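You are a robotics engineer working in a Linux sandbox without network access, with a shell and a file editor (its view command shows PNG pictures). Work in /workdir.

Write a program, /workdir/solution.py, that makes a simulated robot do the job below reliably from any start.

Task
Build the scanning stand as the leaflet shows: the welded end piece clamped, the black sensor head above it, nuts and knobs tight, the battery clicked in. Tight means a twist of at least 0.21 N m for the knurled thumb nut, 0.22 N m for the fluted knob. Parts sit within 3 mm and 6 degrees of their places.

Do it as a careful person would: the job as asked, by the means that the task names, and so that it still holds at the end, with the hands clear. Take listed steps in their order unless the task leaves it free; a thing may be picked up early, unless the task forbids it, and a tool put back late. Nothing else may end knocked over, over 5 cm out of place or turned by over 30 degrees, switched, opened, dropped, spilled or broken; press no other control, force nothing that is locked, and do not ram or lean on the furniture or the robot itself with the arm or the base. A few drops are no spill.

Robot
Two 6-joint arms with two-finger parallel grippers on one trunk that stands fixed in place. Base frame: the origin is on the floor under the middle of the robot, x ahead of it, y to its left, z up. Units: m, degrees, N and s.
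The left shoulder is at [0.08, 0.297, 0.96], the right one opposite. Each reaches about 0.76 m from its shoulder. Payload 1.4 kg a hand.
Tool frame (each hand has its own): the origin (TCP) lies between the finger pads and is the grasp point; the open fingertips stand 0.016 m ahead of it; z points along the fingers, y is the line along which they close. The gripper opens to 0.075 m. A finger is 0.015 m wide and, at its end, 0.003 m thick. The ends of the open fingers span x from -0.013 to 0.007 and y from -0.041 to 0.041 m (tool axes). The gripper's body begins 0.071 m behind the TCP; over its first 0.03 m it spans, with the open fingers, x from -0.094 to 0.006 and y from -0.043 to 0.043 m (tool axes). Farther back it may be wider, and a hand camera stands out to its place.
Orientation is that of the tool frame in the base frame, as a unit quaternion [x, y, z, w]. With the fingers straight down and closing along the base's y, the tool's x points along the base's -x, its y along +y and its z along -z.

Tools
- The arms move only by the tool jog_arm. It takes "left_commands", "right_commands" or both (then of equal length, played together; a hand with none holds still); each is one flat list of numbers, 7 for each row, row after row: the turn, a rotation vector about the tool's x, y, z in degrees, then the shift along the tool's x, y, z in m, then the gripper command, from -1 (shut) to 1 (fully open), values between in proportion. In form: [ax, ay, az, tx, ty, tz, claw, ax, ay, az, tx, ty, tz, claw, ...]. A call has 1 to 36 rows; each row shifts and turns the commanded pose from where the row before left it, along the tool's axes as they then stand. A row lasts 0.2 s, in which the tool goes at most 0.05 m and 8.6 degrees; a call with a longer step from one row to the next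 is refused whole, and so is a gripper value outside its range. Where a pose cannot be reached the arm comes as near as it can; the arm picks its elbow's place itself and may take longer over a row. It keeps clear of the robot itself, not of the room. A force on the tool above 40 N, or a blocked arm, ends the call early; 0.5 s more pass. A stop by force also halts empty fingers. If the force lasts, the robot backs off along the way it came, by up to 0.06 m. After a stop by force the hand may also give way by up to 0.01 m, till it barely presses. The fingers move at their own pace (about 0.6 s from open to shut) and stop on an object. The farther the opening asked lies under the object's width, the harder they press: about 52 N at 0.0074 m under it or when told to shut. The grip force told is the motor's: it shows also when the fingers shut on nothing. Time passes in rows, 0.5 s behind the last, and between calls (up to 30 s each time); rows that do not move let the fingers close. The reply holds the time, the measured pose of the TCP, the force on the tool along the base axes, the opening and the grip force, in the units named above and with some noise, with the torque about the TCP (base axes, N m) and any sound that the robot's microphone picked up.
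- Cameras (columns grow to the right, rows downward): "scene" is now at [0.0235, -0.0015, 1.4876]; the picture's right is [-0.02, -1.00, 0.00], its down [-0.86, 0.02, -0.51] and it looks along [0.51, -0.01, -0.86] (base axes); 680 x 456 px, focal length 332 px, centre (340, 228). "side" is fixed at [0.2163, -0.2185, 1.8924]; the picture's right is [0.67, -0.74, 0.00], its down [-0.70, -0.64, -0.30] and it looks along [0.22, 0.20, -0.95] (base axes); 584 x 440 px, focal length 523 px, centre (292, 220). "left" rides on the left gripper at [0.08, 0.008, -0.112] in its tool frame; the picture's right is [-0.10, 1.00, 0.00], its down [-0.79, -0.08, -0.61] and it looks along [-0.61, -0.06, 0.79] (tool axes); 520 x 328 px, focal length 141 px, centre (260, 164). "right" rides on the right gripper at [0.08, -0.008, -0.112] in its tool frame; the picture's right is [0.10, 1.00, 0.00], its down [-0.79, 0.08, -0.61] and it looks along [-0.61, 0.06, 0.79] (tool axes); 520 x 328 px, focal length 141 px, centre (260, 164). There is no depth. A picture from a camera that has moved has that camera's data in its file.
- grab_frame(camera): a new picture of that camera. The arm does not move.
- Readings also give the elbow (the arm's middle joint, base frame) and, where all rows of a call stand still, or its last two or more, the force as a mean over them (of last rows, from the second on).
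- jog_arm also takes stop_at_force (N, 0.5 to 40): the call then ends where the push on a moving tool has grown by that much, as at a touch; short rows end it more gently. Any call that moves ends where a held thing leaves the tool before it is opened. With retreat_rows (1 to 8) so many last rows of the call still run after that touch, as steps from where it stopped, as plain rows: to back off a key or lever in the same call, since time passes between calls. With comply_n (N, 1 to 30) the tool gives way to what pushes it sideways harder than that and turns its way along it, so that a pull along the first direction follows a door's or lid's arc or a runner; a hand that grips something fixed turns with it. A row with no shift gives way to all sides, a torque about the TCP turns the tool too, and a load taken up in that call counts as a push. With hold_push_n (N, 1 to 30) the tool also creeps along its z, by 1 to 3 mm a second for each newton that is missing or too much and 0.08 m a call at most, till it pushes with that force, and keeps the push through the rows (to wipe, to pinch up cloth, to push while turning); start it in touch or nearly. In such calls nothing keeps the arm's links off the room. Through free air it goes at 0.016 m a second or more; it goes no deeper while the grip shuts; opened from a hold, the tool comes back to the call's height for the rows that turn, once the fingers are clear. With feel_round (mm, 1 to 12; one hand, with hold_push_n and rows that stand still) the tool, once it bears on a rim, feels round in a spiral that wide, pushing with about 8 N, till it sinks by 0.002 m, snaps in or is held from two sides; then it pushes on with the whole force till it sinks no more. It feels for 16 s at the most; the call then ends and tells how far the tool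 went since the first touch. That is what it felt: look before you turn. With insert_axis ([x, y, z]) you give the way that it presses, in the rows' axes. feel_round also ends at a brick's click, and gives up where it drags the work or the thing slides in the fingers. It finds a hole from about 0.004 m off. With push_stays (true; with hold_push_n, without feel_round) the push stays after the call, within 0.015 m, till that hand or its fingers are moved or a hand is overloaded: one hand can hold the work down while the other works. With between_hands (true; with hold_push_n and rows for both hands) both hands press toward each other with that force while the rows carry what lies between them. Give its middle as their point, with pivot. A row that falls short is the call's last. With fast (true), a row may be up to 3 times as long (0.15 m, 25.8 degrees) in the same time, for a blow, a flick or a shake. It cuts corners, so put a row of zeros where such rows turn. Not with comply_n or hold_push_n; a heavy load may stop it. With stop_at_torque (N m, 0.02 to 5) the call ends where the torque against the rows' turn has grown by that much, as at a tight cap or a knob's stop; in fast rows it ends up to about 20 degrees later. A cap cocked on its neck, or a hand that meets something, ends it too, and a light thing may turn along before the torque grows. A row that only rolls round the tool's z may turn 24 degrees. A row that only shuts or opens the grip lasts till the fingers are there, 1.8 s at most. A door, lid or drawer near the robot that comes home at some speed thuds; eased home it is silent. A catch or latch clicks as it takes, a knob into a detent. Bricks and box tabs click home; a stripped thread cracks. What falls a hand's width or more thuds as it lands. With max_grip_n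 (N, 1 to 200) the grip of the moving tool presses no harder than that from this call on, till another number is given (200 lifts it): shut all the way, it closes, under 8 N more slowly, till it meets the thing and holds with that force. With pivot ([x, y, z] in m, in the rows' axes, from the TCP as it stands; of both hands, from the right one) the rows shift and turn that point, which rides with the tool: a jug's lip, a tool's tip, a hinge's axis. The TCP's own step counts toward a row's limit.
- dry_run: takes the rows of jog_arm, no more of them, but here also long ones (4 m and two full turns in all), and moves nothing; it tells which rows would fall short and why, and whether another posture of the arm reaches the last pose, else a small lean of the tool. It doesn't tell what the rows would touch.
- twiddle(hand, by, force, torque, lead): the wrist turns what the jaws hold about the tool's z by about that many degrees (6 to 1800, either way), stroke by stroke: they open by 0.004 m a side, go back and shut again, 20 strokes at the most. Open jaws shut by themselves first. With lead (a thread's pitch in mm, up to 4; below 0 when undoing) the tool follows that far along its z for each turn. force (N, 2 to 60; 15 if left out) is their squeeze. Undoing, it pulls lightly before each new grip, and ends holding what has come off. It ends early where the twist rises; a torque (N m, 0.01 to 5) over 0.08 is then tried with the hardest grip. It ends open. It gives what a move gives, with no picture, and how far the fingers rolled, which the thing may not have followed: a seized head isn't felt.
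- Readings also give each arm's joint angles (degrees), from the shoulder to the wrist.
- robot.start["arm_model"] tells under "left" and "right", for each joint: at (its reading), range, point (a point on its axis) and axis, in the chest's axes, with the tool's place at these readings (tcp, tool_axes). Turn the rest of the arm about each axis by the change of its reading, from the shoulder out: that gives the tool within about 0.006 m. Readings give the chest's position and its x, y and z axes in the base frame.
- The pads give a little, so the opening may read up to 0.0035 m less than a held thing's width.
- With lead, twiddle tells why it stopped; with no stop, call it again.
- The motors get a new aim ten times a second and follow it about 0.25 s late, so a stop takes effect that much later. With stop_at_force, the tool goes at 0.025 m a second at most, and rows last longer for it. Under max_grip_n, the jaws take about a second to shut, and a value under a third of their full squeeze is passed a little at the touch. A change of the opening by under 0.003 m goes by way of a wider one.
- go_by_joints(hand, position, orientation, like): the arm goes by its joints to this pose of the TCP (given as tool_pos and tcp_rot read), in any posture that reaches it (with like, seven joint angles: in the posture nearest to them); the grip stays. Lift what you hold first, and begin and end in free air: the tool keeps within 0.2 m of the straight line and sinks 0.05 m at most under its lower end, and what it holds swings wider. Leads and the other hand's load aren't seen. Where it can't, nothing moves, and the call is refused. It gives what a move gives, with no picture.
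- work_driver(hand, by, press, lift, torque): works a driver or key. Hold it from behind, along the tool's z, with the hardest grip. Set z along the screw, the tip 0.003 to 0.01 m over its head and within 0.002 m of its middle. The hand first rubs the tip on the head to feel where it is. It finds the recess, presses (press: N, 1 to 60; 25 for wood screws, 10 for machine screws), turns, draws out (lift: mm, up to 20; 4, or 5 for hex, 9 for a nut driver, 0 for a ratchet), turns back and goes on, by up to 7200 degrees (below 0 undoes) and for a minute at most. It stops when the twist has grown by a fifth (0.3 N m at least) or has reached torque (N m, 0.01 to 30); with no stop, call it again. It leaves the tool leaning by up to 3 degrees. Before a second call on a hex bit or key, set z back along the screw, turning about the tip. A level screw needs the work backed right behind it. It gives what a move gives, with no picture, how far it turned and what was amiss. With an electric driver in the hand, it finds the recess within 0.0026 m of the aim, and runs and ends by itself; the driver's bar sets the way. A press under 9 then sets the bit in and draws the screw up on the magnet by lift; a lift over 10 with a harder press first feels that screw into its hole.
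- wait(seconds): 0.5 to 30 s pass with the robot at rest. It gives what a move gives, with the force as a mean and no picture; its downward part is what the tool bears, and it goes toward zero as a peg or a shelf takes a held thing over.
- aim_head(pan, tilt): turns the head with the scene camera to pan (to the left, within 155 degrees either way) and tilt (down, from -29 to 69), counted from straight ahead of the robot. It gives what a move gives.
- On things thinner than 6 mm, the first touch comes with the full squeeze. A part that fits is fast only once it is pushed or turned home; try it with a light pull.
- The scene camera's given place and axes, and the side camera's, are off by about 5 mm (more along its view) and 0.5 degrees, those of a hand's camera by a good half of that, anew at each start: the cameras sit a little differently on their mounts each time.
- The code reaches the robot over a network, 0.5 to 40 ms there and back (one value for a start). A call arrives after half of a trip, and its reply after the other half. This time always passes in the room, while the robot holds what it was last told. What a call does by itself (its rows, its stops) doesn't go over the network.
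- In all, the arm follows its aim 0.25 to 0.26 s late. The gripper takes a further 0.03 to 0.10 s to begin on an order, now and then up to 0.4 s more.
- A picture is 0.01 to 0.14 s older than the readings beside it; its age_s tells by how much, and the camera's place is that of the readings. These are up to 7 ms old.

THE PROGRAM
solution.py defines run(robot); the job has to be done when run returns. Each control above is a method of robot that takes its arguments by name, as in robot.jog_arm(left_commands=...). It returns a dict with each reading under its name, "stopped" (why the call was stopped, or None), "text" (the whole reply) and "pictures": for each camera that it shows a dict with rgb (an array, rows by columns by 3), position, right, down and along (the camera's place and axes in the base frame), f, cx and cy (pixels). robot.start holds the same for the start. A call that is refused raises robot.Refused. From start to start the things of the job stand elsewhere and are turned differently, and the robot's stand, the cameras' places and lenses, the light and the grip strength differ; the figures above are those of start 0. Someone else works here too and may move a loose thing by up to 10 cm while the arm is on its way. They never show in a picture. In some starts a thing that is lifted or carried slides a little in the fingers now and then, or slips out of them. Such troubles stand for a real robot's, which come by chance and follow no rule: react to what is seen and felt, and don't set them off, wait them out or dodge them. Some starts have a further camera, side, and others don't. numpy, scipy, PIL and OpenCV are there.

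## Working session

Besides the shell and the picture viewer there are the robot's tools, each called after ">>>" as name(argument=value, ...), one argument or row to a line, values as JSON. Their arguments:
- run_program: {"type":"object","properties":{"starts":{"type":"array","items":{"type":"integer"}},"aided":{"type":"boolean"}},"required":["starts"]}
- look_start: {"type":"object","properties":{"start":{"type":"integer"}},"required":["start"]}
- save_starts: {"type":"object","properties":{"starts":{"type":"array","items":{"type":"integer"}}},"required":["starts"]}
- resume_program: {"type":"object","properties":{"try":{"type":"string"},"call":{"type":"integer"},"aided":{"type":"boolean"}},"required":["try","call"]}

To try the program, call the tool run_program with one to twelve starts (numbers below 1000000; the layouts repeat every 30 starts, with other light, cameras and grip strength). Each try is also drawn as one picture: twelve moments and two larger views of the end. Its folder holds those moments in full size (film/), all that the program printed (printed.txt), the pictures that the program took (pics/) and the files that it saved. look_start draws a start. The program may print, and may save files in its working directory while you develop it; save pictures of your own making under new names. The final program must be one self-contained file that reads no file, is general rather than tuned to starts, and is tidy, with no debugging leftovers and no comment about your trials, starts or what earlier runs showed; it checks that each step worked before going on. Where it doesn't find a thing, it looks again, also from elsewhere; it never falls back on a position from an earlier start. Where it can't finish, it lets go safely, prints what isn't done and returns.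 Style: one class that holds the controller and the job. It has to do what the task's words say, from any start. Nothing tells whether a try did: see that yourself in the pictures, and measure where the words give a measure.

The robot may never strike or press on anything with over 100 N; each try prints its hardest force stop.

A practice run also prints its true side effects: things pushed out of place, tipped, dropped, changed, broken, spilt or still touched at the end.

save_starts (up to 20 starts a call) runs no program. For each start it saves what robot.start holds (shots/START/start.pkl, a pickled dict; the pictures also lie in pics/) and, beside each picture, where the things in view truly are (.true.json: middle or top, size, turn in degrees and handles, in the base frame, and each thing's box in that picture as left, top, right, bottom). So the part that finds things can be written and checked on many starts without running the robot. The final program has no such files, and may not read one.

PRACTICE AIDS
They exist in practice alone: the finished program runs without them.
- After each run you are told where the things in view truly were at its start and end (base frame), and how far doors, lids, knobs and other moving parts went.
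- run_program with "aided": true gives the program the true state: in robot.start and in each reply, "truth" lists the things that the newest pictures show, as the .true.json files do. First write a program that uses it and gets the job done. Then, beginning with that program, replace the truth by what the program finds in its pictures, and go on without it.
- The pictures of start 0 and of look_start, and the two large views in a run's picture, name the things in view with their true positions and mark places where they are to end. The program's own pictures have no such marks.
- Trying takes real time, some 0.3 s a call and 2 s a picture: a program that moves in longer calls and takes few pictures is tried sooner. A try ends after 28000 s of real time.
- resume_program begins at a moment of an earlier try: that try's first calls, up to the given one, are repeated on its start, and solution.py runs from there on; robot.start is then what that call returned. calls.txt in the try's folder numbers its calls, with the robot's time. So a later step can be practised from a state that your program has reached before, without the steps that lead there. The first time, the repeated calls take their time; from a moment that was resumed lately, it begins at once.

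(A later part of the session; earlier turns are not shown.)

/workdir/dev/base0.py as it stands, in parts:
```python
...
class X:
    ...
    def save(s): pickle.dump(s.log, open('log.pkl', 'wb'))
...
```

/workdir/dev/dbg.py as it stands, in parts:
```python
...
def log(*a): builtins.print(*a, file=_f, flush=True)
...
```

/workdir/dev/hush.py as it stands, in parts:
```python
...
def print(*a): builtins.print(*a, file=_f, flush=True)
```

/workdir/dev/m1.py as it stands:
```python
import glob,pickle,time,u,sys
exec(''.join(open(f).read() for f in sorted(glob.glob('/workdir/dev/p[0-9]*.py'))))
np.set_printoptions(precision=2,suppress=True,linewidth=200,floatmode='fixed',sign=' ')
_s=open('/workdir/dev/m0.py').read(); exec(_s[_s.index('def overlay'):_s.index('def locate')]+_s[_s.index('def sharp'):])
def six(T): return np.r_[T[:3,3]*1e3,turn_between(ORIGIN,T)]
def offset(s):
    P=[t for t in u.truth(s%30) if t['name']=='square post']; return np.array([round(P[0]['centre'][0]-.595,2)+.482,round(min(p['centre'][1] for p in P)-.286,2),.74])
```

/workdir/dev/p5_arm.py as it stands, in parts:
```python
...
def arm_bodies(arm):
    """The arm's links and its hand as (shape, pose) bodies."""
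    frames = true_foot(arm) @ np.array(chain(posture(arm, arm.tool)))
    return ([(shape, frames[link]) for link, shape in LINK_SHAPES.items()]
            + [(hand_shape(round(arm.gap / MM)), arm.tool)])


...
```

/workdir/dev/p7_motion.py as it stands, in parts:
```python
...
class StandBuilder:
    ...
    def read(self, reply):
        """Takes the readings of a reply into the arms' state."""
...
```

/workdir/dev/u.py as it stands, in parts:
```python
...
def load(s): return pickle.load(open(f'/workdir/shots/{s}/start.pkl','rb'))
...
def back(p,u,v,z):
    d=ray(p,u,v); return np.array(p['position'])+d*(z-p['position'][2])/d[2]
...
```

>>> run_program(
  starts=[19,12,26,21,10,24,4,15],
  aided=true,
)

```text
start 19: the program ran to its end; ended at 269 s after 105 calls; force stops 0; side effects: none; picture: runs/010_start19/film.png
truly, at the start (base frame, m): rest button middle [0.46, 0.141, 0.754], turned 173.0 degrees; rest button middle [0.369, 0.028, 0.75], turned 70.0 degrees; rest button middle [0.585, 0.115, 0.754], turned 55.0 degrees; locating pin middle [0.645, 0.148, 0.761], turned -25.0 degrees; locating pin middle [0.484, 0.337, 0.761], turned -82.0 degrees; reference target middle [0.31, 0.335, 0.768], turned 109.0 degrees; reference target middle [0.284, 0.218, 0.768], turned -19.0 degrees; welded end piece middle [0.354, -0.434, 0.761], turned -141.0 degrees; strap clamp middle [0.463, 0.275, 0.754], turned -90.0 degrees; strap clamp middle [0.517, 0.275, 0.754], turned -90.0 degrees; square post middle [0.595, 0.25, 0.83], turned -90.0 degrees; square post middle [0.595, 0.186, 0.83], turned -90.0 degrees; sensor bridge middle [0.326, -0.1, 0.762], turned -90.0 degrees; black sensor head middle [0.492, -0.298, 0.78], turned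 -147.0 degrees; knurled thumb nut middle [0.442, 0.396, 0.748], turned -108.0 degrees; knurled thumb nut middle [0.736, 0.184, 0.748], turned -103.0 degrees
truly, at the end (base frame, m): rest button middle [0.46, 0.141, 0.754], turned 173.0 degrees; rest button middle [0.369, 0.028, 0.75], turned 70.0 degrees; rest button middle [0.585, 0.115, 0.754], turned 55.0 degrees; locating pin middle [0.645, 0.148, 0.761], turned -25.0 degrees; locating pin middle [0.484, 0.337, 0.761], turned -82.0 degrees; reference target middle [0.284, 0.218, 0.768], turned -19.0 degrees; welded end piece middle [0.354, -0.434, 0.761], turned -141.0 degrees; strap clamp middle [0.463, 0.275, 0.754], turned -90.0 degrees; strap clamp middle [0.517, 0.275, 0.754], turned -90.0 degrees; square post middle [0.595, 0.25, 0.83], turned -90.0 degrees; square post middle [0.595, 0.186, 0.83], turned -90.0 degrees; sensor bridge middle [0.326, -0.1, 0.762], turned -90.0 degrees; black sensor head middle [0.492, -0.298, 0.78], turned -147.0 degrees; knurled thumb nut middle [0.442, 0.396, 0.748], turned -108.0 degrees; knurled thumb nut middle [0.736, 0.184, 0.748], turned -103.0 degrees; fluted knob middle [0.638, -0.081, 0.751], turned -24.0 degrees

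start 12: the program ran to its end; ended at 277 s after 106 calls; force stops 0; side effects: none; picture: runs/010_start12/film.png
truly, at the start (base frame, m): rest button middle [0.473, 0.548, 0.754], turned -180.0 degrees; rest button middle [0.443, 0.3, 0.754], turned -76.0 degrees; rest button middle [0.537, 0.376, 0.754], turned -133.0 degrees; locating pin middle [0.586, 0.516, 0.761], turned -57.0 degrees; locating pin middle [0.598, 0.328, 0.761], turned -148.0 degrees; reference target middle [0.362, 0.58, 0.768], turned -38.0 degrees; reference target middle [0.361, 0.199, 0.763], turned 133.0 degrees; welded end piece middle [0.336, -0.284, 0.761], turned -19.0 degrees; strap clamp middle [0.288, 0.353, 0.746], turned -159.0 degrees; strap clamp middle [0.517, 0.32, 0.746], turned -62.0 degrees; square post middle [0.595, 0.45, 0.83], turned -90.0 degrees; square post middle [0.595, 0.386, 0.83], turned -90.0 degrees; sensor bridge middle [0.326, 0.1, 0.762], turned -90.0 degrees; black sensor head middle [0.584, -0.266, 0.78], turned 107.0 degrees; knurled thumb nut middle [0.273, 0.439, 0.748], turned -108.0 degrees; knurled thumb nut middle [0.611, 0.231, 0.748], turned 33.0 degrees
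truly, at the end (base frame, m): rest button middle [0.473, 0.548, 0.754], turned -180.0 degrees; rest button middle [0.537, 0.376, 0.754], turned -133.0 degrees; locating pin middle [0.586, 0.516, 0.761], turned -57.0 degrees; locating pin middle [0.598, 0.328, 0.761], turned -148.0 degrees; reference target middle [0.362, 0.58, 0.768], turned -38.0 degrees; reference target middle [0.361, 0.199, 0.763], turned 133.0 degrees; welded end piece middle [0.336, -0.284, 0.761], turned -19.0 degrees; strap clamp middle [0.288, 0.353, 0.746], turned -159.0 degrees; strap clamp middle [0.517, 0.32, 0.746], turned -62.0 degrees; square post middle [0.595, 0.45, 0.83], turned -90.0 degrees; square post middle [0.595, 0.386, 0.83], turned -90.0 degrees; sensor bridge middle [0.326, 0.1, 0.762], turned -90.0 degrees; black sensor head middle [0.584, -0.266, 0.78], turned 107.0 degrees; knurled thumb nut middle [0.273, 0.439, 0.748], turned -108.0 degrees; knurled thumb nut middle [0.611, 0.231, 0.748], turned 33.0 degrees; fluted knob middle [0.697, -0.258, 0.751], turned -45.0 degrees

start 26: the program ran to its end; ended at 271 s after 104 calls; force stops 0; side effects: none; picture: runs/010_start26/film.png
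truly, at the start (base frame, m): rest button middle [0.722, 0.294, 0.754], turned -79.0 degrees; rest button middle [0.57, 0.107, 0.754], turned -165.0 degrees; rest button middle [0.519, 0.118, 0.754], turned 114.0 degrees; locating pin middle [0.43, 0.281, 0.761], turned -103.0 degrees; locating pin middle [0.54, 0.206, 0.761], turned -38.0 degrees; reference target middle [0.571, 0.309, 0.768], turned -16.0 degrees; reference target middle [0.741, 0.218, 0.768], turned 51.0 degrees; welded end piece middle [0.406, -0.473, 0.761], turned -8.0 degrees; strap clamp middle [0.463, 0.275, 0.754], turned -90.0 degrees; strap clamp middle [0.517, 0.275, 0.754], turned -90.0 degrees; square post middle [0.595, 0.25, 0.83], turned -90.0 degrees; square post middle [0.595, 0.186, 0.83], turned -90.0 degrees; sensor bridge middle [0.284, -0.043, 0.758], turned -90.0 degrees; black sensor head middle [0.81, -0.379, 0.78], turned 135.0 degrees; knurled thumb nut middle [0.487, 0.373, 0.748], turned 160.0 degrees; knurled thumb nut middle [0.558, 0.372, 0.748], turned -64.0 degrees
truly, at the end (base frame, m): rest button middle [0.722, 0.294, 0.754], turned -79.0 degrees; rest button middle [0.57, 0.107, 0.754], turned -165.0 degrees; rest button middle [0.519, 0.118, 0.754], turned 114.0 degrees; locating pin middle [0.43, 0.281, 0.761], turned -103.0 degrees; locating pin middle [0.54, 0.206, 0.761], turned -38.0 degrees; reference target middle [0.571, 0.309, 0.768], turned -16.0 degrees; reference target middle [0.741, 0.218, 0.768], turned 51.0 degrees; welded end piece middle [0.406, -0.473, 0.761], turned -8.0 degrees; strap clamp middle [0.463, 0.275, 0.754], turned -90.0 degrees; strap clamp middle [0.517, 0.275, 0.754], turned -90.0 degrees; square post middle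 [0.595, 0.25, 0.83], turned -90.0 degrees; square post middle [0.595, 0.186, 0.83], turned -90.0 degrees; sensor bridge middle [0.284, -0.043, 0.758], turned -90.0 degrees; black sensor head middle [0.81, -0.379, 0.78], turned 135.0 degrees; knurled thumb nut middle [0.487, 0.373, 0.748], turned 160.0 degrees; knurled thumb nut middle [0.558, 0.372, 0.748], turned -64.0 degrees

start 21: the program ran to its end; ended at 303 s after 111 calls; force stops 0; side effects: none; picture: runs/010_start21/film.png
truly, at the start (base frame, m): rest button middle [0.533, 0.158, 0.754], turned -102.0 degrees; rest button middle [0.7, 0.144, 0.754], turned -54.0 degrees; rest button middle [0.441, 0.152, 0.749], turned -117.0 degrees; locating pin middle [0.575, 0.225, 0.761], turned -138.0 degrees; locating pin middle [0.416, -0.15, 0.761], turned 82.0 degrees; reference target middle [0.663, 0.075, 0.768], turned -143.0 degrees; reference target middle [0.456, 0.409, 0.768], turned -64.0 degrees; welded end piece middle [0.378, -0.479, 0.761], turned -79.0 degrees; strap clamp middle [0.39, 0.395, 0.746], turned 57.0 degrees; strap clamp middle [0.619, 0.156, 0.746], turned -104.0 degrees; square post middle [0.645, 0.3, 0.83], turned -90.0 degrees; square post middle [0.645, 0.236, 0.83], turned -90.0 degrees; sensor bridge middle [0.346, -0.117, 0.762], turned -85.0 degrees; black sensor head middle [0.496, -0.294, 0.78], turned 138.0 degrees; knurled thumb nut middle [0.331, 0.225, 0.748], turned -61.0 degrees; knurled thumb nut middle [0.665, -0.002, 0.748], turned -17.0 degrees
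truly, at the end (base frame, m): rest button middle [0.533, 0.158, 0.754], turned -102.0 degrees; rest button middle [0.7, 0.144, 0.754], turned -54.0 degrees; rest button middle [0.441, 0.152, 0.749], turned -117.0 degrees; locating pin middle [0.575, 0.225, 0.761], turned -138.0 degrees; locating pin middle [0.416, -0.15, 0.761], turned 82.0 degrees; reference target middle [0.663, 0.075, 0.768], turned -143.0 degrees; reference target middle [0.456, 0.409, 0.768], turned -64.0 degrees; welded end piece middle [0.378, -0.479, 0.761], turned -79.0 degrees; strap clamp middle [0.39, 0.395, 0.746], turned 57.0 degrees; strap clamp middle [0.619, 0.156, 0.746], turned -104.0 degrees; square post middle [0.645, 0.3, 0.83], turned -90.0 degrees; square post middle [0.645, 0.236, 0.83], turned -90.0 degrees; sensor bridge middle [0.346, -0.117, 0.762], turned -85.0 degrees; black sensor head middle [0.496, -0.294, 0.78], turned 138.0 degrees; knurled thumb nut middle [0.331, 0.225, 0.748], turned -61.0 degrees; knurled thumb nut middle [0.665, -0.002, 0.748], turned -17.0 degrees

start 10: the program ran to its end; ended at 194 s after 105 calls; force stops 1, the hardest at 45 N; side effects: none; picture: runs/010_start10/film.png
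truly, at the start (base frame, m): rest button middle [0.285, 0.239, 0.754], turned -23.0 degrees; rest button middle [0.635, 0.147, 0.754], turned 103.0 degrees; rest button middle [0.487, 0.283, 0.754], turned -93.0 degrees; locating pin middle [0.447, 0.194, 0.748], turned 90.0 degrees; locating pin middle [0.591, 0.157, 0.761], turned 49.0 degrees; reference target middle [0.469, 0.233, 0.768], turned 6.0 degrees; reference target middle [0.614, 0.005, 0.768], turned -68.0 degrees; welded end piece middle [0.33, -0.349, 0.761], turned -179.0 degrees; strap clamp middle [0.395, 0.45, 0.746], turned -23.0 degrees; strap clamp middle [0.529, 0.203, 0.746], turned -18.0 degrees; square post middle [0.595, 0.3, 0.83], turned -90.0 degrees; square post middle [0.595, 0.236, 0.83], turned -90.0 degrees; sensor bridge middle [0.326, -0.05, 0.762], turned -90.0 degrees; black sensor head middle [0.424, -0.243, 0.78], turned -179.0 degrees; knurled thumb nut middle [0.396, 0.393, 0.748], turned -72.0 degrees; knurled thumb nut middle [0.649, 0.264, 0.748], turned -141.0 degrees
truly, at the end (base frame, m): rest button middle [0.285, 0.239, 0.754], turned -23.0 degrees; rest button middle [0.635, 0.147, 0.754], turned 103.0 degrees; rest button middle [0.487, 0.283, 0.754], turned -93.0 degrees; locating pin middle [0.447, 0.194, 0.748], turned 90.0 degrees; locating pin middle [0.591, 0.157, 0.761], turned 49.0 degrees; reference target middle [0.469, 0.233, 0.768], turned 6.0 degrees; reference target middle [0.614, 0.005, 0.768], turned -68.0 degrees; welded end piece middle [0.33, -0.349, 0.761], turned -179.0 degrees; strap clamp middle [0.395, 0.45, 0.746], turned -23.0 degrees; strap clamp middle [0.529, 0.203, 0.746], turned -18.0 degrees; square post middle [0.595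, 0.3, 0.83], turned -90.0 degrees; square post middle [0.595, 0.236, 0.83], turned -90.0 degrees; sensor bridge middle [0.326, -0.05, 0.762], turned -90.0 degrees; black sensor head middle [0.424, -0.243, 0.78], turned -179.0 degrees; knurled thumb nut middle [0.396, 0.393, 0.748], turned -72.0 degrees; knurled thumb nut middle [0.649, 0.264, 0.748], turned -141.0 degrees

start 24: the program ran to its end; ended at 280 s after 105 calls; force stops 0; side effects: none; picture: runs/010_start24/film.png
truly, at the start (base frame, m): rest button middle [0.525, 0.501, 0.754], turned -119.0 degrees; rest button middle [0.762, 0.227, 0.754], turned 98.0 degrees; rest button middle [0.519, 0.292, 0.754], turned -66.0 degrees; locating pin middle [0.665, 0.392, 0.761], turned 15.0 degrees; locating pin middle [0.66, 0.264, 0.761], turned 142.0 degrees; reference target middle [0.482, 0.205, 0.75], turned -140.0 degrees; reference target middle [0.39, 0.451, 0.768], turned 12.0 degrees; welded end piece middle [0.45, -0.493, 0.761], turned 86.0 degrees; strap clamp middle [0.462, 0.248, 0.746], turned -122.0 degrees; strap clamp middle [0.532, 0.199, 0.746], turned 59.0 degrees; square post middle [0.595, 0.35, 0.83], turned -90.0 degrees; square post middle [0.595, 0.286, 0.83], turned -90.0 degrees; sensor bridge middle [0.326, 0.0, 0.762], turned -90.0 degrees; black sensor head middle [0.427, -0.231, 0.78], turned 152.0 degrees; knurled thumb nut middle [0.284, 0.457, 0.748], turned -68.0 degrees; knurled thumb nut middle [0.604, 0.404, 0.748], turned 48.0 degrees
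truly, at the end (base frame, m): rest button middle [0.525, 0.501, 0.754], turned -119.0 degrees; rest button middle [0.762, 0.227, 0.754], turned 98.0 degrees; rest button middle [0.519, 0.292, 0.754], turned -66.0 degrees; locating pin middle [0.665, 0.392, 0.761], turned 15.0 degrees; locating pin middle [0.66, 0.264, 0.761], turned 142.0 degrees; reference target middle [0.482, 0.205, 0.75], turned -140.0 degrees; reference target middle [0.39, 0.451, 0.768], turned 12.0 degrees; welded end piece middle [0.45, -0.493, 0.761], turned 86.0 degrees; strap clamp middle [0.462, 0.248, 0.746], turned -122.0 degrees; strap clamp middle [0.532, 0.199, 0.746], turned 59.0 degrees; square post middle [0.595, 0.35, 0.83], turned -90.0 degrees; square post middle [0.595, 0.286, 0.83], turned -90.0 degrees; sensor bridge middle [0.326, 0.0, 0.762], turned -90.0 degrees; black sensor head middle [0.427, -0.231, 0.78], turned 152.0 degrees; knurled thumb nut middle [0.284, 0.457, 0.748], turned -68.0 degrees; knurled thumb nut middle [0.604, 0.404, 0.748], turned 48.0 degrees

start 4: the program ran to its end; ended at 233 s after 106 calls; force stops 1, the hardest at 40 N; side effects: none; picture: runs/010_start4/film.png
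truly, at the start (base frame, m): rest button middle [0.373, 0.277, 0.754], turned -63.0 degrees; rest button middle [0.269, 0.492, 0.754], turned 139.0 degrees; rest button middle [0.272, 0.115, 0.754], turned 56.0 degrees; locating pin middle [0.28, 0.232, 0.761], turned -67.0 degrees; locating pin middle [0.512, 0.561, 0.761], turned 64.0 degrees; reference target middle [0.332, 0.215, 0.768], turned -69.0 degrees; reference target middle [0.517, 0.515, 0.768], turned 101.0 degrees; welded end piece middle [0.382, -0.203, 0.761], turned 2.0 degrees; strap clamp middle [0.463, 0.475, 0.754], turned -90.0 degrees; strap clamp middle [0.673, 0.46, 0.746], turned -100.0 degrees; square post middle [0.595, 0.45, 0.83], turned -90.0 degrees; square post middle [0.595, 0.386, 0.83], turned -90.0 degrees; sensor bridge middle [0.61, 0.087, 0.748], turned 87.0 degrees; black sensor head middle [0.526, -0.181, 0.78], turned 85.0 degrees; knurled thumb nut middle [0.456, 0.338, 0.748], turned 76.0 degrees; knurled thumb nut middle [0.495, 0.406, 0.748], turned 104.0 degrees
truly, at the end (base frame, m): rest button middle [0.373, 0.277, 0.754], turned -63.0 degrees; rest button middle [0.269, 0.492, 0.754], turned 139.0 degrees; rest button middle [0.272, 0.115, 0.754], turned 56.0 degrees; locating pin middle [0.28, 0.232, 0.761], turned -67.0 degrees; locating pin middle [0.512, 0.561, 0.761], turned 64.0 degrees; reference target middle [0.332, 0.215, 0.768], turned -69.0 degrees; reference target middle [0.517, 0.515, 0.768], turned 101.0 degrees; welded end piece middle [0.382, -0.203, 0.761], turned 2.0 degrees; strap clamp middle [0.463, 0.475, 0.754], turned -90.0 degrees; strap clamp middle [0.673, 0.46, 0.746], turned -100.0 degrees; square post middle [0.595,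 0.45, 0.83], turned -90.0 degrees; square post middle [0.595, 0.386, 0.83], turned -90.0 degrees; sensor bridge middle [0.61, 0.087, 0.748], turned 87.0 degrees; black sensor head middle [0.526, -0.181, 0.78], turned 85.0 degrees; knurled thumb nut middle [0.456, 0.338, 0.748], turned 76.0 degrees; knurled thumb nut middle [0.495, 0.406, 0.748], turned 104.0 degrees

start 15: the program ran to its end; ended at 251 s after 109 calls; force stops 0; side effects: none; picture: runs/010_start15/film.png
truly, at the start (base frame, m): rest button middle [0.326, 0.326, 0.754], turned 126.0 degrees; rest button middle [0.558, 0.325, 0.754], turned 104.0 degrees; rest button middle [0.385, 0.254, 0.754], turned -154.0 degrees; locating pin middle [0.594, 0.321, 0.761], turned 87.0 degrees; locating pin middle [0.507, 0.308, 0.761], turned -53.0 degrees; reference target middle [0.364, 0.492, 0.768], turned 17.0 degrees; reference target middle [0.489, 0.259, 0.768], turned -21.0 degrees; welded end piece middle [0.394, -0.247, 0.761], turned -178.0 degrees; strap clamp middle [0.465, 0.378, 0.756], turned -29.0 degrees; strap clamp middle [0.555, 0.388, 0.753], turned -96.0 degrees; square post middle [0.645, 0.4, 0.83], turned -90.0 degrees; square post middle [0.645, 0.336, 0.83], turned -90.0 degrees; sensor bridge middle [0.376, 0.05, 0.762], turned -90.0 degrees; black sensor head middle [0.442, -0.397, 0.78], turned -24.0 degrees; knurled thumb nut middle [0.542, 0.537, 0.748], turned 25.0 degrees; knurled thumb nut middle [0.79, 0.339, 0.748], turned 29.0 degrees
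truly, at the end (base frame, m): rest button middle [0.326, 0.326, 0.754], turned 126.0 degrees; rest button middle [0.558, 0.325, 0.754], turned 104.0 degrees; rest button middle [0.385, 0.254, 0.754], turned -154.0 degrees; locating pin middle [0.594, 0.321, 0.761], turned 87.0 degrees; locating pin middle [0.507, 0.308, 0.761], turned -53.0 degrees; reference target middle [0.364, 0.492, 0.768], turned 17.0 degrees; reference target middle [0.489, 0.259, 0.768], turned -21.0 degrees; welded end piece middle [0.394, -0.247, 0.761], turned -178.0 degrees; strap clamp middle [0.465, 0.378, 0.756], turned -29.0 degrees; strap clamp middle [0.555, 0.388, 0.753], turned -96.0 degrees; square post middle [0.645, 0.4, 0.83], turned -90.0 degrees; square post middle [0.645, 0.336, 0.83], turned -90.0 degrees; sensor bridge middle [0.376, 0.05, 0.762], turned -90.0 degrees; black sensor head middle [0.442, -0.397, 0.78], turned -24.0 degrees; knurled thumb nut middle [0.542, 0.537, 0.748], turned 25.0 degrees; knurled thumb nut middle [0.79, 0.339, 0.748], turned 29.0 degrees
```

```bash
cd /workdir; grep -c . runs/010*/out.txt; grep -h "ERR\|no view" runs/010*/out.txt; cat runs/010_start19/out.txt | sed 's/  */ /g' | head -75
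```

```text
runs/010_start10/out.txt:77
runs/010_start12/out.txt:77
runs/010_start15/out.txt:79
runs/010_start19/out.txt:77
runs/010_start21/out.txt:78
runs/010_start24/out.txt:77
runs/010_start26/out.txt:77
runs/010_start4/out.txt:76
ERR the left arm was stopped in row 5 (left hand): the arm was blocked (hand on something outside); the commanded pose is now the measured one
no view
no view
ERR the left arm was stopped in row 4 (left hand): the force on the tool passed its limit at 40 N (the readings are from after the stop); the commanded pose is now the measured one
leaflet [216.0 -4.0 0.0 0.3 30.0 -1.0]
 look#1 n8 l 1 [ 0.8 9.7 0.8 3.3 -0.5 0.2]
 look#2 n10 l 1 [-0.4 0.1 3.2 0.1 -0.0 -0.1]
 look#3 n12 l 1 [-1.5 -2.7 1.7 -0.1 0.4 -0.1]
 look#4 n14 l 1 [-0.4 1.1 -3.1 0.2 -0.2 0.1]
 look#5 n16 l 1 [ 0.3 0.1 -2.6 -0.2 -0.2 -0.4]
 look#6 n18 l 1 [ 0.2 -1.2 0.2 -0.1 -0.0 -0.1]
 look#7 n20 l 1 [-0.2 -1.2 1.9 -0.3 -0.1 -0.1]
[[ 0.2 1.5 2.8 -0.0 -0.0 -0.0]
 [ 1.7 0.0 8.7 0.6 -0.5 0.1]
 [-0.0 -0.0 -0.0 0.0 0.0 -0.0]] [[ 0.2 -0.5 0.4 1.3 1.1 -1.2]
 [ 0.0 0.1 0.0 0.3 0.1 -0.0]
 [ 0.1 0.0 0.0 -0.0 0.0 0.0]
 [-0.0 -0.0 0.0 0.0 0.0 -0.0]] [[-0.2 -0.6 -0.3 -0.1 -0.5 -0.5]
 [ 0.1 0.6 -0.2 0.8 0.5 0.2]] 55.7
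 look#8 n23 r 1 [-1.1 -3.3 6.8 -2.6 -0.2 1.3]
 look#9 n25 r 1 [0.6 4.0 2.7 1.2 0.3 0.4]
 look#10 n27 r 1 [-1.1 -1.0 -2.1 -0.1 -0.1 -0.1]
 look#11 n29 r 1 [-1.8 -1.7 2.8 0.0 0.5 -0.3]
 look#12 n31 r 1 [ 0.8 1.3 -1.6 -0.2 0.2 0.8]
 look#13 n33 r 1 [ 0.0 0.1 -1.2 -0.0 0.0 0.1]
 look#14 n35 r 1 [ 0.7 0.9 -1.9 0.3 -0.2 0.1]
[[-0.7 -2.7 0.4 -0.1 0.1 0.2]
 [ 4.8 3.1 14.8 -0.3 -0.7 0.2]
 [-0.0 0.0 0.0 -0.0 -0.0 0.0]] [[ 0.3 0.2 0.4 0.9 -0.9 0.9]
 [ 0.0 0.0 -0.0 0.5 0.1 -0.0]
 [ 0.0 0.0 -0.0 0.0 -0.0 0.1]
 [-0.0 0.0 0.0 0.0 0.1 -0.0]] [[-0.3 -0.5 -0.3 -0.5 -0.5 -0.4]
 [ 0.3 0.7 0.3 0.6 0.5 0.7]] 97.0
rest button [-22.0 241.0 24.0] 97.0
 look#15 n38 l 1 [ 0.2 -0.2 -0.1 -0.1 0.1 -0.2]
 look#16 n40 l 1 [-0.3 -1.6 0.9 -0.2 0.2 -0.2]
rest button [-113.0 128.0 20.0] 107.2
 look#17 n42 l 1 [-0.6 -0.5 -0.4 0.0 0.1 -0.1]
 look#18 n44 l 1 [ 0.3 -1.2 0.4 -0.4 -0.1 -0.0]
rest button [103.0 215.0 24.0] 121.0
 look#19 n46 l 1 [-0.1 -1.4 0.3 -0.3 -0.1 -0.2]
 look#20 n48 l 1 [-0.1 -0.7 0.9 0.2 -0.1 0.1]
locating pin [163.0 248.0 31.0] 130.6
 look#21 n50 l 0 [-0.0 0.0 -0.0 -0.0 -0.0 -0.0]
 look#22 n52 l 0 [-0.0 -0.0 -0.0 0.0 -0.0 0.0]
locating pin [ 2.0 437.0 31.0] 141.1
 look#23 n54 l 0 [-0.0 -0.0 0.0 0.0 -0.0 0.0]
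 look#24 n56 l 0 [ 0.0 -0.0 -0.0 0.0 -0.0 0.0]
reference target [-172.0 435.0 38.0] 150.3
 look#25 n58 l 1 [ 0.6 0.2 -0.2 -0.2 -0.2 0.1]
 look#26 n60 l 0 [-0.0 -0.0 -0.0 -0.0 0.0 0.0]
reference target [-198.0 318.0 38.0] 159.1
 look#27 n62 l 1 [-0.0 -0.6 -0.6 0.0 0.3 -0.1]
 look#28 n64 l 1 [-0.4 -0.2 0.5 0.1 -0.1 0.0]
welded end piece [-128.0 -334.0 31.0] 166.8
 look#29 n67 r 1 [ 0.7 -0.5 0.3 0.2 -0.1 -0.1]
 look#30 n70 r 0 [ 0.0 -0.0 -0.0 0.0 -0.0 0.0]
strap clamp [-19.0 375.0 24.0] 185.7
 look#31 n73 l 1 [-0.1 -0.7 0.6 0.1 0.1 0.0]
 look#32 n75 l 0 [ 0.0 -0.0 -0.0 0.0 0.0 0.0]
strap clamp [ 35.0 375.0 24.0] 200.8
 look#33 n77 l 0 [-0.0 -0.0 -0.0 0.0 0.0 -0.0]
 look#34 n79 l 0 [ 0.0 -0.0 -0.0 0.0 0.0 0.0]
square post [113.0 350.0 100.0] 207.8
 look#35 n81 l 1 [ 0.4 -0.2 -1.2 -0.2 -0.1 -0.0]
 look#36 n83 l 0 [-0.0 -0.0 0.0 -0.0 0.0 0.0]
square post [113.0 286.0 100.0] 216.8
 look#37 n85 l 1 [ 0.1 -0.3 -1.0 -0.1 -0.1 -0.1]
 look#38 n87 l 0 [-0.0 0.0 0.0 -0.0 0.0 -0.0]
sensor bridge [-156.0 0.0 32.0] 227.1
 look#39 n90 r 1 [ 0.7 0.1 -0.6 -0.0 -0.1 0.2]
 look#40 n92 r 1 [ 0.4 1.2 -0.3 0.1 -0.3 0.2]
black sensor head [ 10.0 -198.0 50.0] 239.7
 look#41 n94 r 1 [-0.1 0.1 0.2 0.1 -0.1 -0.0]
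 look#42 n96 r 1 [-0.2 0.4 -0.3 0.3 0.0 0.0]
knurled thumb nut [-40.0 496.0 18.0] 248.2
 look#43 n99 l 0 [-0.0 0.0 0.0 -0.0 0.0 -0.0]
 look#44 n101 l 0 [-0.0 -0.0 0.0 -0.0 -0.0 -0.0]
knurled thumb nut [254.0 284.0 18.0] 258.4
```

```bash
cd /workdir && for s in 10 4; do grep -B4 -A3 "ERR" runs/010_start$s/out.txt | cut -c1-110; done; cat >> dev/m1.py <<'E'
def readlog(run):
    out=[]
    with open(f'/workdir/runs/{run}/log.pkl','rb') as f:
        while True:
            try: d=pickle.load(f)
            except Exception: break
            out.append(Record(**d))
    return out
def full(r):
    v=Record(**vars(r)); v.rgb=cv2.imdecode(r.png,1).astype(np.float32); v.floor=np.float32(.15*v.rgb.mean()+1); v.fields={}
    v.arms=[Record(**a) for a in r.arms]
    if r.cam in('left','right'): v.arm=v.arms[r.cam=='right']; v.hand=arm_bodies(v.arm)[-1]
    return v
E
cd dev; python3 -c "
from m1 import *
for s in (10,4):
    L=readlog(f'010_start{s}'); t=open(f'../runs/010_start{s}/out.txt').read(); k=t[:t.index('ERR')].count('look#')
    for i in (k,k+1): a=Record(**L[i].arms[0]); print(s,i,six(a.tool),a.joints)
"
```

```text
reference target [132.0  55.0  38.0] 128.0
  look#27 n64 l 0 [ 0.0 -0.0 -0.0 -0.0  0.0  0.0]
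  look#28 n67 l 1 [ 0.0 -1.9  1.5 -0.1  0.2 -0.1]
welded end piece [-152.0 -299.0   31.0] 139.8
ERR the left arm was stopped in row 5 (left hand): the arm was blocked (hand on something outside); the comman
strap clamp [-87.0 500.0  16.0] 142.9
  look#29 n71 l 1 [ 0.1 -0.5 -0.6  0.0 -0.3 -0.1]
  look#30 n74 l 1 [-0.3  0.4 -0.7  0.1  0.0  0.2]
reference target [ 35.0 415.0  38.0] 136.7
  look#27 n66 l 1 [-0.0 -0.1  0.2 -0.0 -0.0 -0.1]
  look#28 n69 l 1 [-0.5 -0.4 -0.7 -0.4  0.2  0.1]
welded end piece [-100.0 -303.0   31.0] 140.7
ERR the left arm was stopped in row 4 (left hand): the force on the tool passed its limit at 40 N (the reading
strap clamp [-19.0 375.0  24.0] 142.4
  look#29 n72 l 0 [ 0.0 -0.0  0.0  0.0 -0.0 -0.0]
  look#30 n75 l 0 [-0.0  0.0  0.0  0.0  0.0 -0.0]
10 28 [ 69.35 300.77 104.33 109.55  68.41 -13.48] [   5.87   41.49   -0.03  -55.39  -50.19 -117.86]
10 29 [ 59.46 301.04 142.31  92.95 106.17 -46.73] [  5.34  63.55 -54.56  -0.94 -48.39 -93.56]
4 28 [-91.55 388.57  37.01   4.68 132.36 -59.60] [ 49.59  56.77  -8.08 -29.20 -59.80 -65.69]
4 29 [-22.63 308.48  88.98  76.92 108.51  55.73] [   8.00   23.98   60.22 -142.70    2.90  -82.90]
```

```bash
cd /workdir/dev; python3 -c "
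from m1 import *
np.set_printoptions(precision=1)
for s in (10,4,19,12,26,21,24,15):
    L=readlog(f'010_start{s}'); n=0
    for i,l in enumerate(L[1:],1):
        a=Record(**l.arms[l.cam=='right'])
        if np.abs(a.command-a.joints).max()>1.8 and n<3: n+=1; print(s,i,l.cam,a.joints,a.command-a.joints, L[i-1].arms[l.cam=='right']['joints'] if n==1 else '')
"
```

```text
10 4 left [-68.2  70.1 -55.0 -20.7  47.5  20.2] [-0.3  1.6 -2.2  1.7  0.6  0.8] [ -15.1    8.7   60.7 -126.0  -53.7  -93.1]
10 15 left [  3.9  -4.6  66.1 -62.6   3.2  81.9] [-4.3 -1.0  5.7 -4.3  1.0  7.1] 
10 16 left [   9.9   41.6   -7.5   -7.4  -54.3 -107.3] [ 0.8 -3.6  9.6 -7.8 -1.1  2.5] 
4 2 left [ 12.0  42.7 -10.4 -31.1 -74.2 -63.6] [ 0.5  1.6 -1.9  2.3 -0.7 -2.0] [-29.6  11.0  24.8 -79.7   0.8   2.9]
4 17 left [ 51.8   3.4  55.7 -65.7  -5.3  63.3] [ 6.1 -8.0 13.4 -9.9 10.6 30.1] 
4 18 left [  45.8   58.0  -25.4   -7.2  -49.0 -101.4] [ 23.2 -16.1  29.3 -33.1   0.5  21.8] 
19 4 left [-17.8  62.4 -59.1 -31.0 -69.4  27.9] [-0.3  2.1 -3.5  2.8 -0.6 -0.4] [  -7.3   19.6   31.0 -109.4  -56.0   28.4]
26 2 left [-14.0  72.5 -65.2 -24.6 -70.6 -41.4] [ 0.2 -0.5  2.2 -0.8 -0.7 -0.4] [-47.3  36.8 -12.7 -69.0  -1.0   1.5]
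21 4 left [-10.4  61.4 -47.2 -38.1 -64.7 -41.6] [-0.2  1.6 -1.9  1.9 -0.8 -0.7] [  -2.9   20.0   31.6 -111.9  -52.0   23.9]
21 6 left [-64.6  68.8 -62.9 -35.7  48.0   3.7] [-0.3  1.3 -1.8  1.3  0.7  0.4] 
24 35 left [ 10.4  55.8 -58.3 -27.9   1.1 -28.9] [ 0.2  1.4 -2.1  1.5 -0.4 -0.5] [-16.6  52.6 -34.0 -37.4  32.6  93.1]
24 36 left [-24.1  55.3 -34.0 -55.4  72.5  54.6] [-0.2  1.9 -2.7  1.3  0.3  0.7] 
15 2 left [  2.8  63.7 -55.9 -19.9 -55.5 -18.3] [ 0.3  1.9 -1.0  1.4 -0.4 -0.6] [-32.8  27.7   3.9 -76.0  -0.7   2.2]
15 12 right [ 56.9  56.5 -58.6 -30.8 -39.0  39.1] [-0.3  1.0 -1.9  1.4  0.6  0.4] 
15 42 left [-75.5  45.8 -21.1 -30.7  65.3  89.5] [-0.4  1.9 -1.9  2.1  0.6  1.9] 
```

```bash
cd /workdir/dev; python3 -c "
from m1 import *
np.set_printoptions(precision=1)
for s in (10,4,19):
    L=readlog(f'010_start{s}'); n=0
    for i in (7,8,14,15):
        a=Record(**L[i].arms[0]); print(s,i,a.joints,a.command-a.joints)
"; sed -n 18,24p ../runs/010_start4/calls.txt
```

```text
10 7 [ -9.6  21.7  26.0 -74.7 -23.9  37.6] [ 0.1 -0.6  0.5 -0.2 -0.3  0.6]
10 8 [ 54.2  12.2 -11.6  -7.9   0.1  -2.7] [ 0.2 -0.1 -1.4  1.0  0.3 -0.6]
10 14 [ 54.2  12.1 -12.0  -7.8   0.2  -2.7] [ 0.2  0.0 -0.9  0.9  0.2 -0.5]
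10 15 [  3.9  -4.6  66.1 -62.6   3.2  81.9] [-4.3 -1.0  5.7 -4.3  1.0  7.1]
4 7 [  -5.2   15.8   43.5 -106.3  -67.5 -101.4] [ 0.2 -0.7  0.7 -1.4 -0.5 -0.1]
4 8 [ 56.3   9.3  -9.3 -11.3  -2.8  -2.0] [ 0.3 -0.6 -0.4  0.3  0.2  0.2]
4 14 [ 56.4   9.2  -9.8 -11.1  -2.8  -1.9] [ 0.2 -0.6  0.1  0.1  0.2  0.1]
4 15 [ -33.1   11.9   68.1 -141.1   43.5  -42.4] [-0.2  0.8  0.3 -1.5  0.4 -0.6]
19 7 [-71.0  50.9 -34.3 -31.1  67.0 100.5] [-0.2  0.5  0.2 -0.3  0.5  0.1]
19 8 [ 55.3  10.5  -8.6 -13.6  -1.4   0.5] [ 0.0 -0.3 -0.4  1.0 -0.4 -0.3]
19 14 [ 55.4  10.4  -8.5 -13.5  -1.4   0.4] [-0.1 -0.3 -0.5  0.9 -0.4 -0.3]
19 15 [ -41.5   27.4   42.5 -136.8   36.1  -45.9] [-0.3  0.4  0.2 -0.0  0.6 -0.5]
18 41.6 s grab_frame
19 49.5 s jog_arm
20 50.9 s jog_arm
21 50.9 s grab_frame
22 57.8 s jog_arm
23 64.5 s jog_arm
24 64.5 s grab_frame
```

```bash
cd /workdir/dev; rm -f ../v/*; python3 -c "
from m1 import *
p=u.load(0)['pictures']['scene']
for px in((45,352),(568,338)): print(u.back(p,*px,.893)*1e3)
im=cv2.imread('../runs/010_start4/film.png'); print(im.shape); import os; print(os.listdir('../runs/010_start4/film'))
u.save('a',im[...,::-1],1000/im.shape[1])
"
```

```text
[ 143.40  499.64  893.00]
[ 147.08 -401.69  893.00]
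(1000, 1280, 3)
['01_9s.png', '09_171s.png', '10_213s.png', '05_88s.png', '11_233s.png', '04_70s.png', '00_0s.png', '06_108s.png', '03_50s.png', '02_31s.png', '08_150s.png', '07_128s.png']
```

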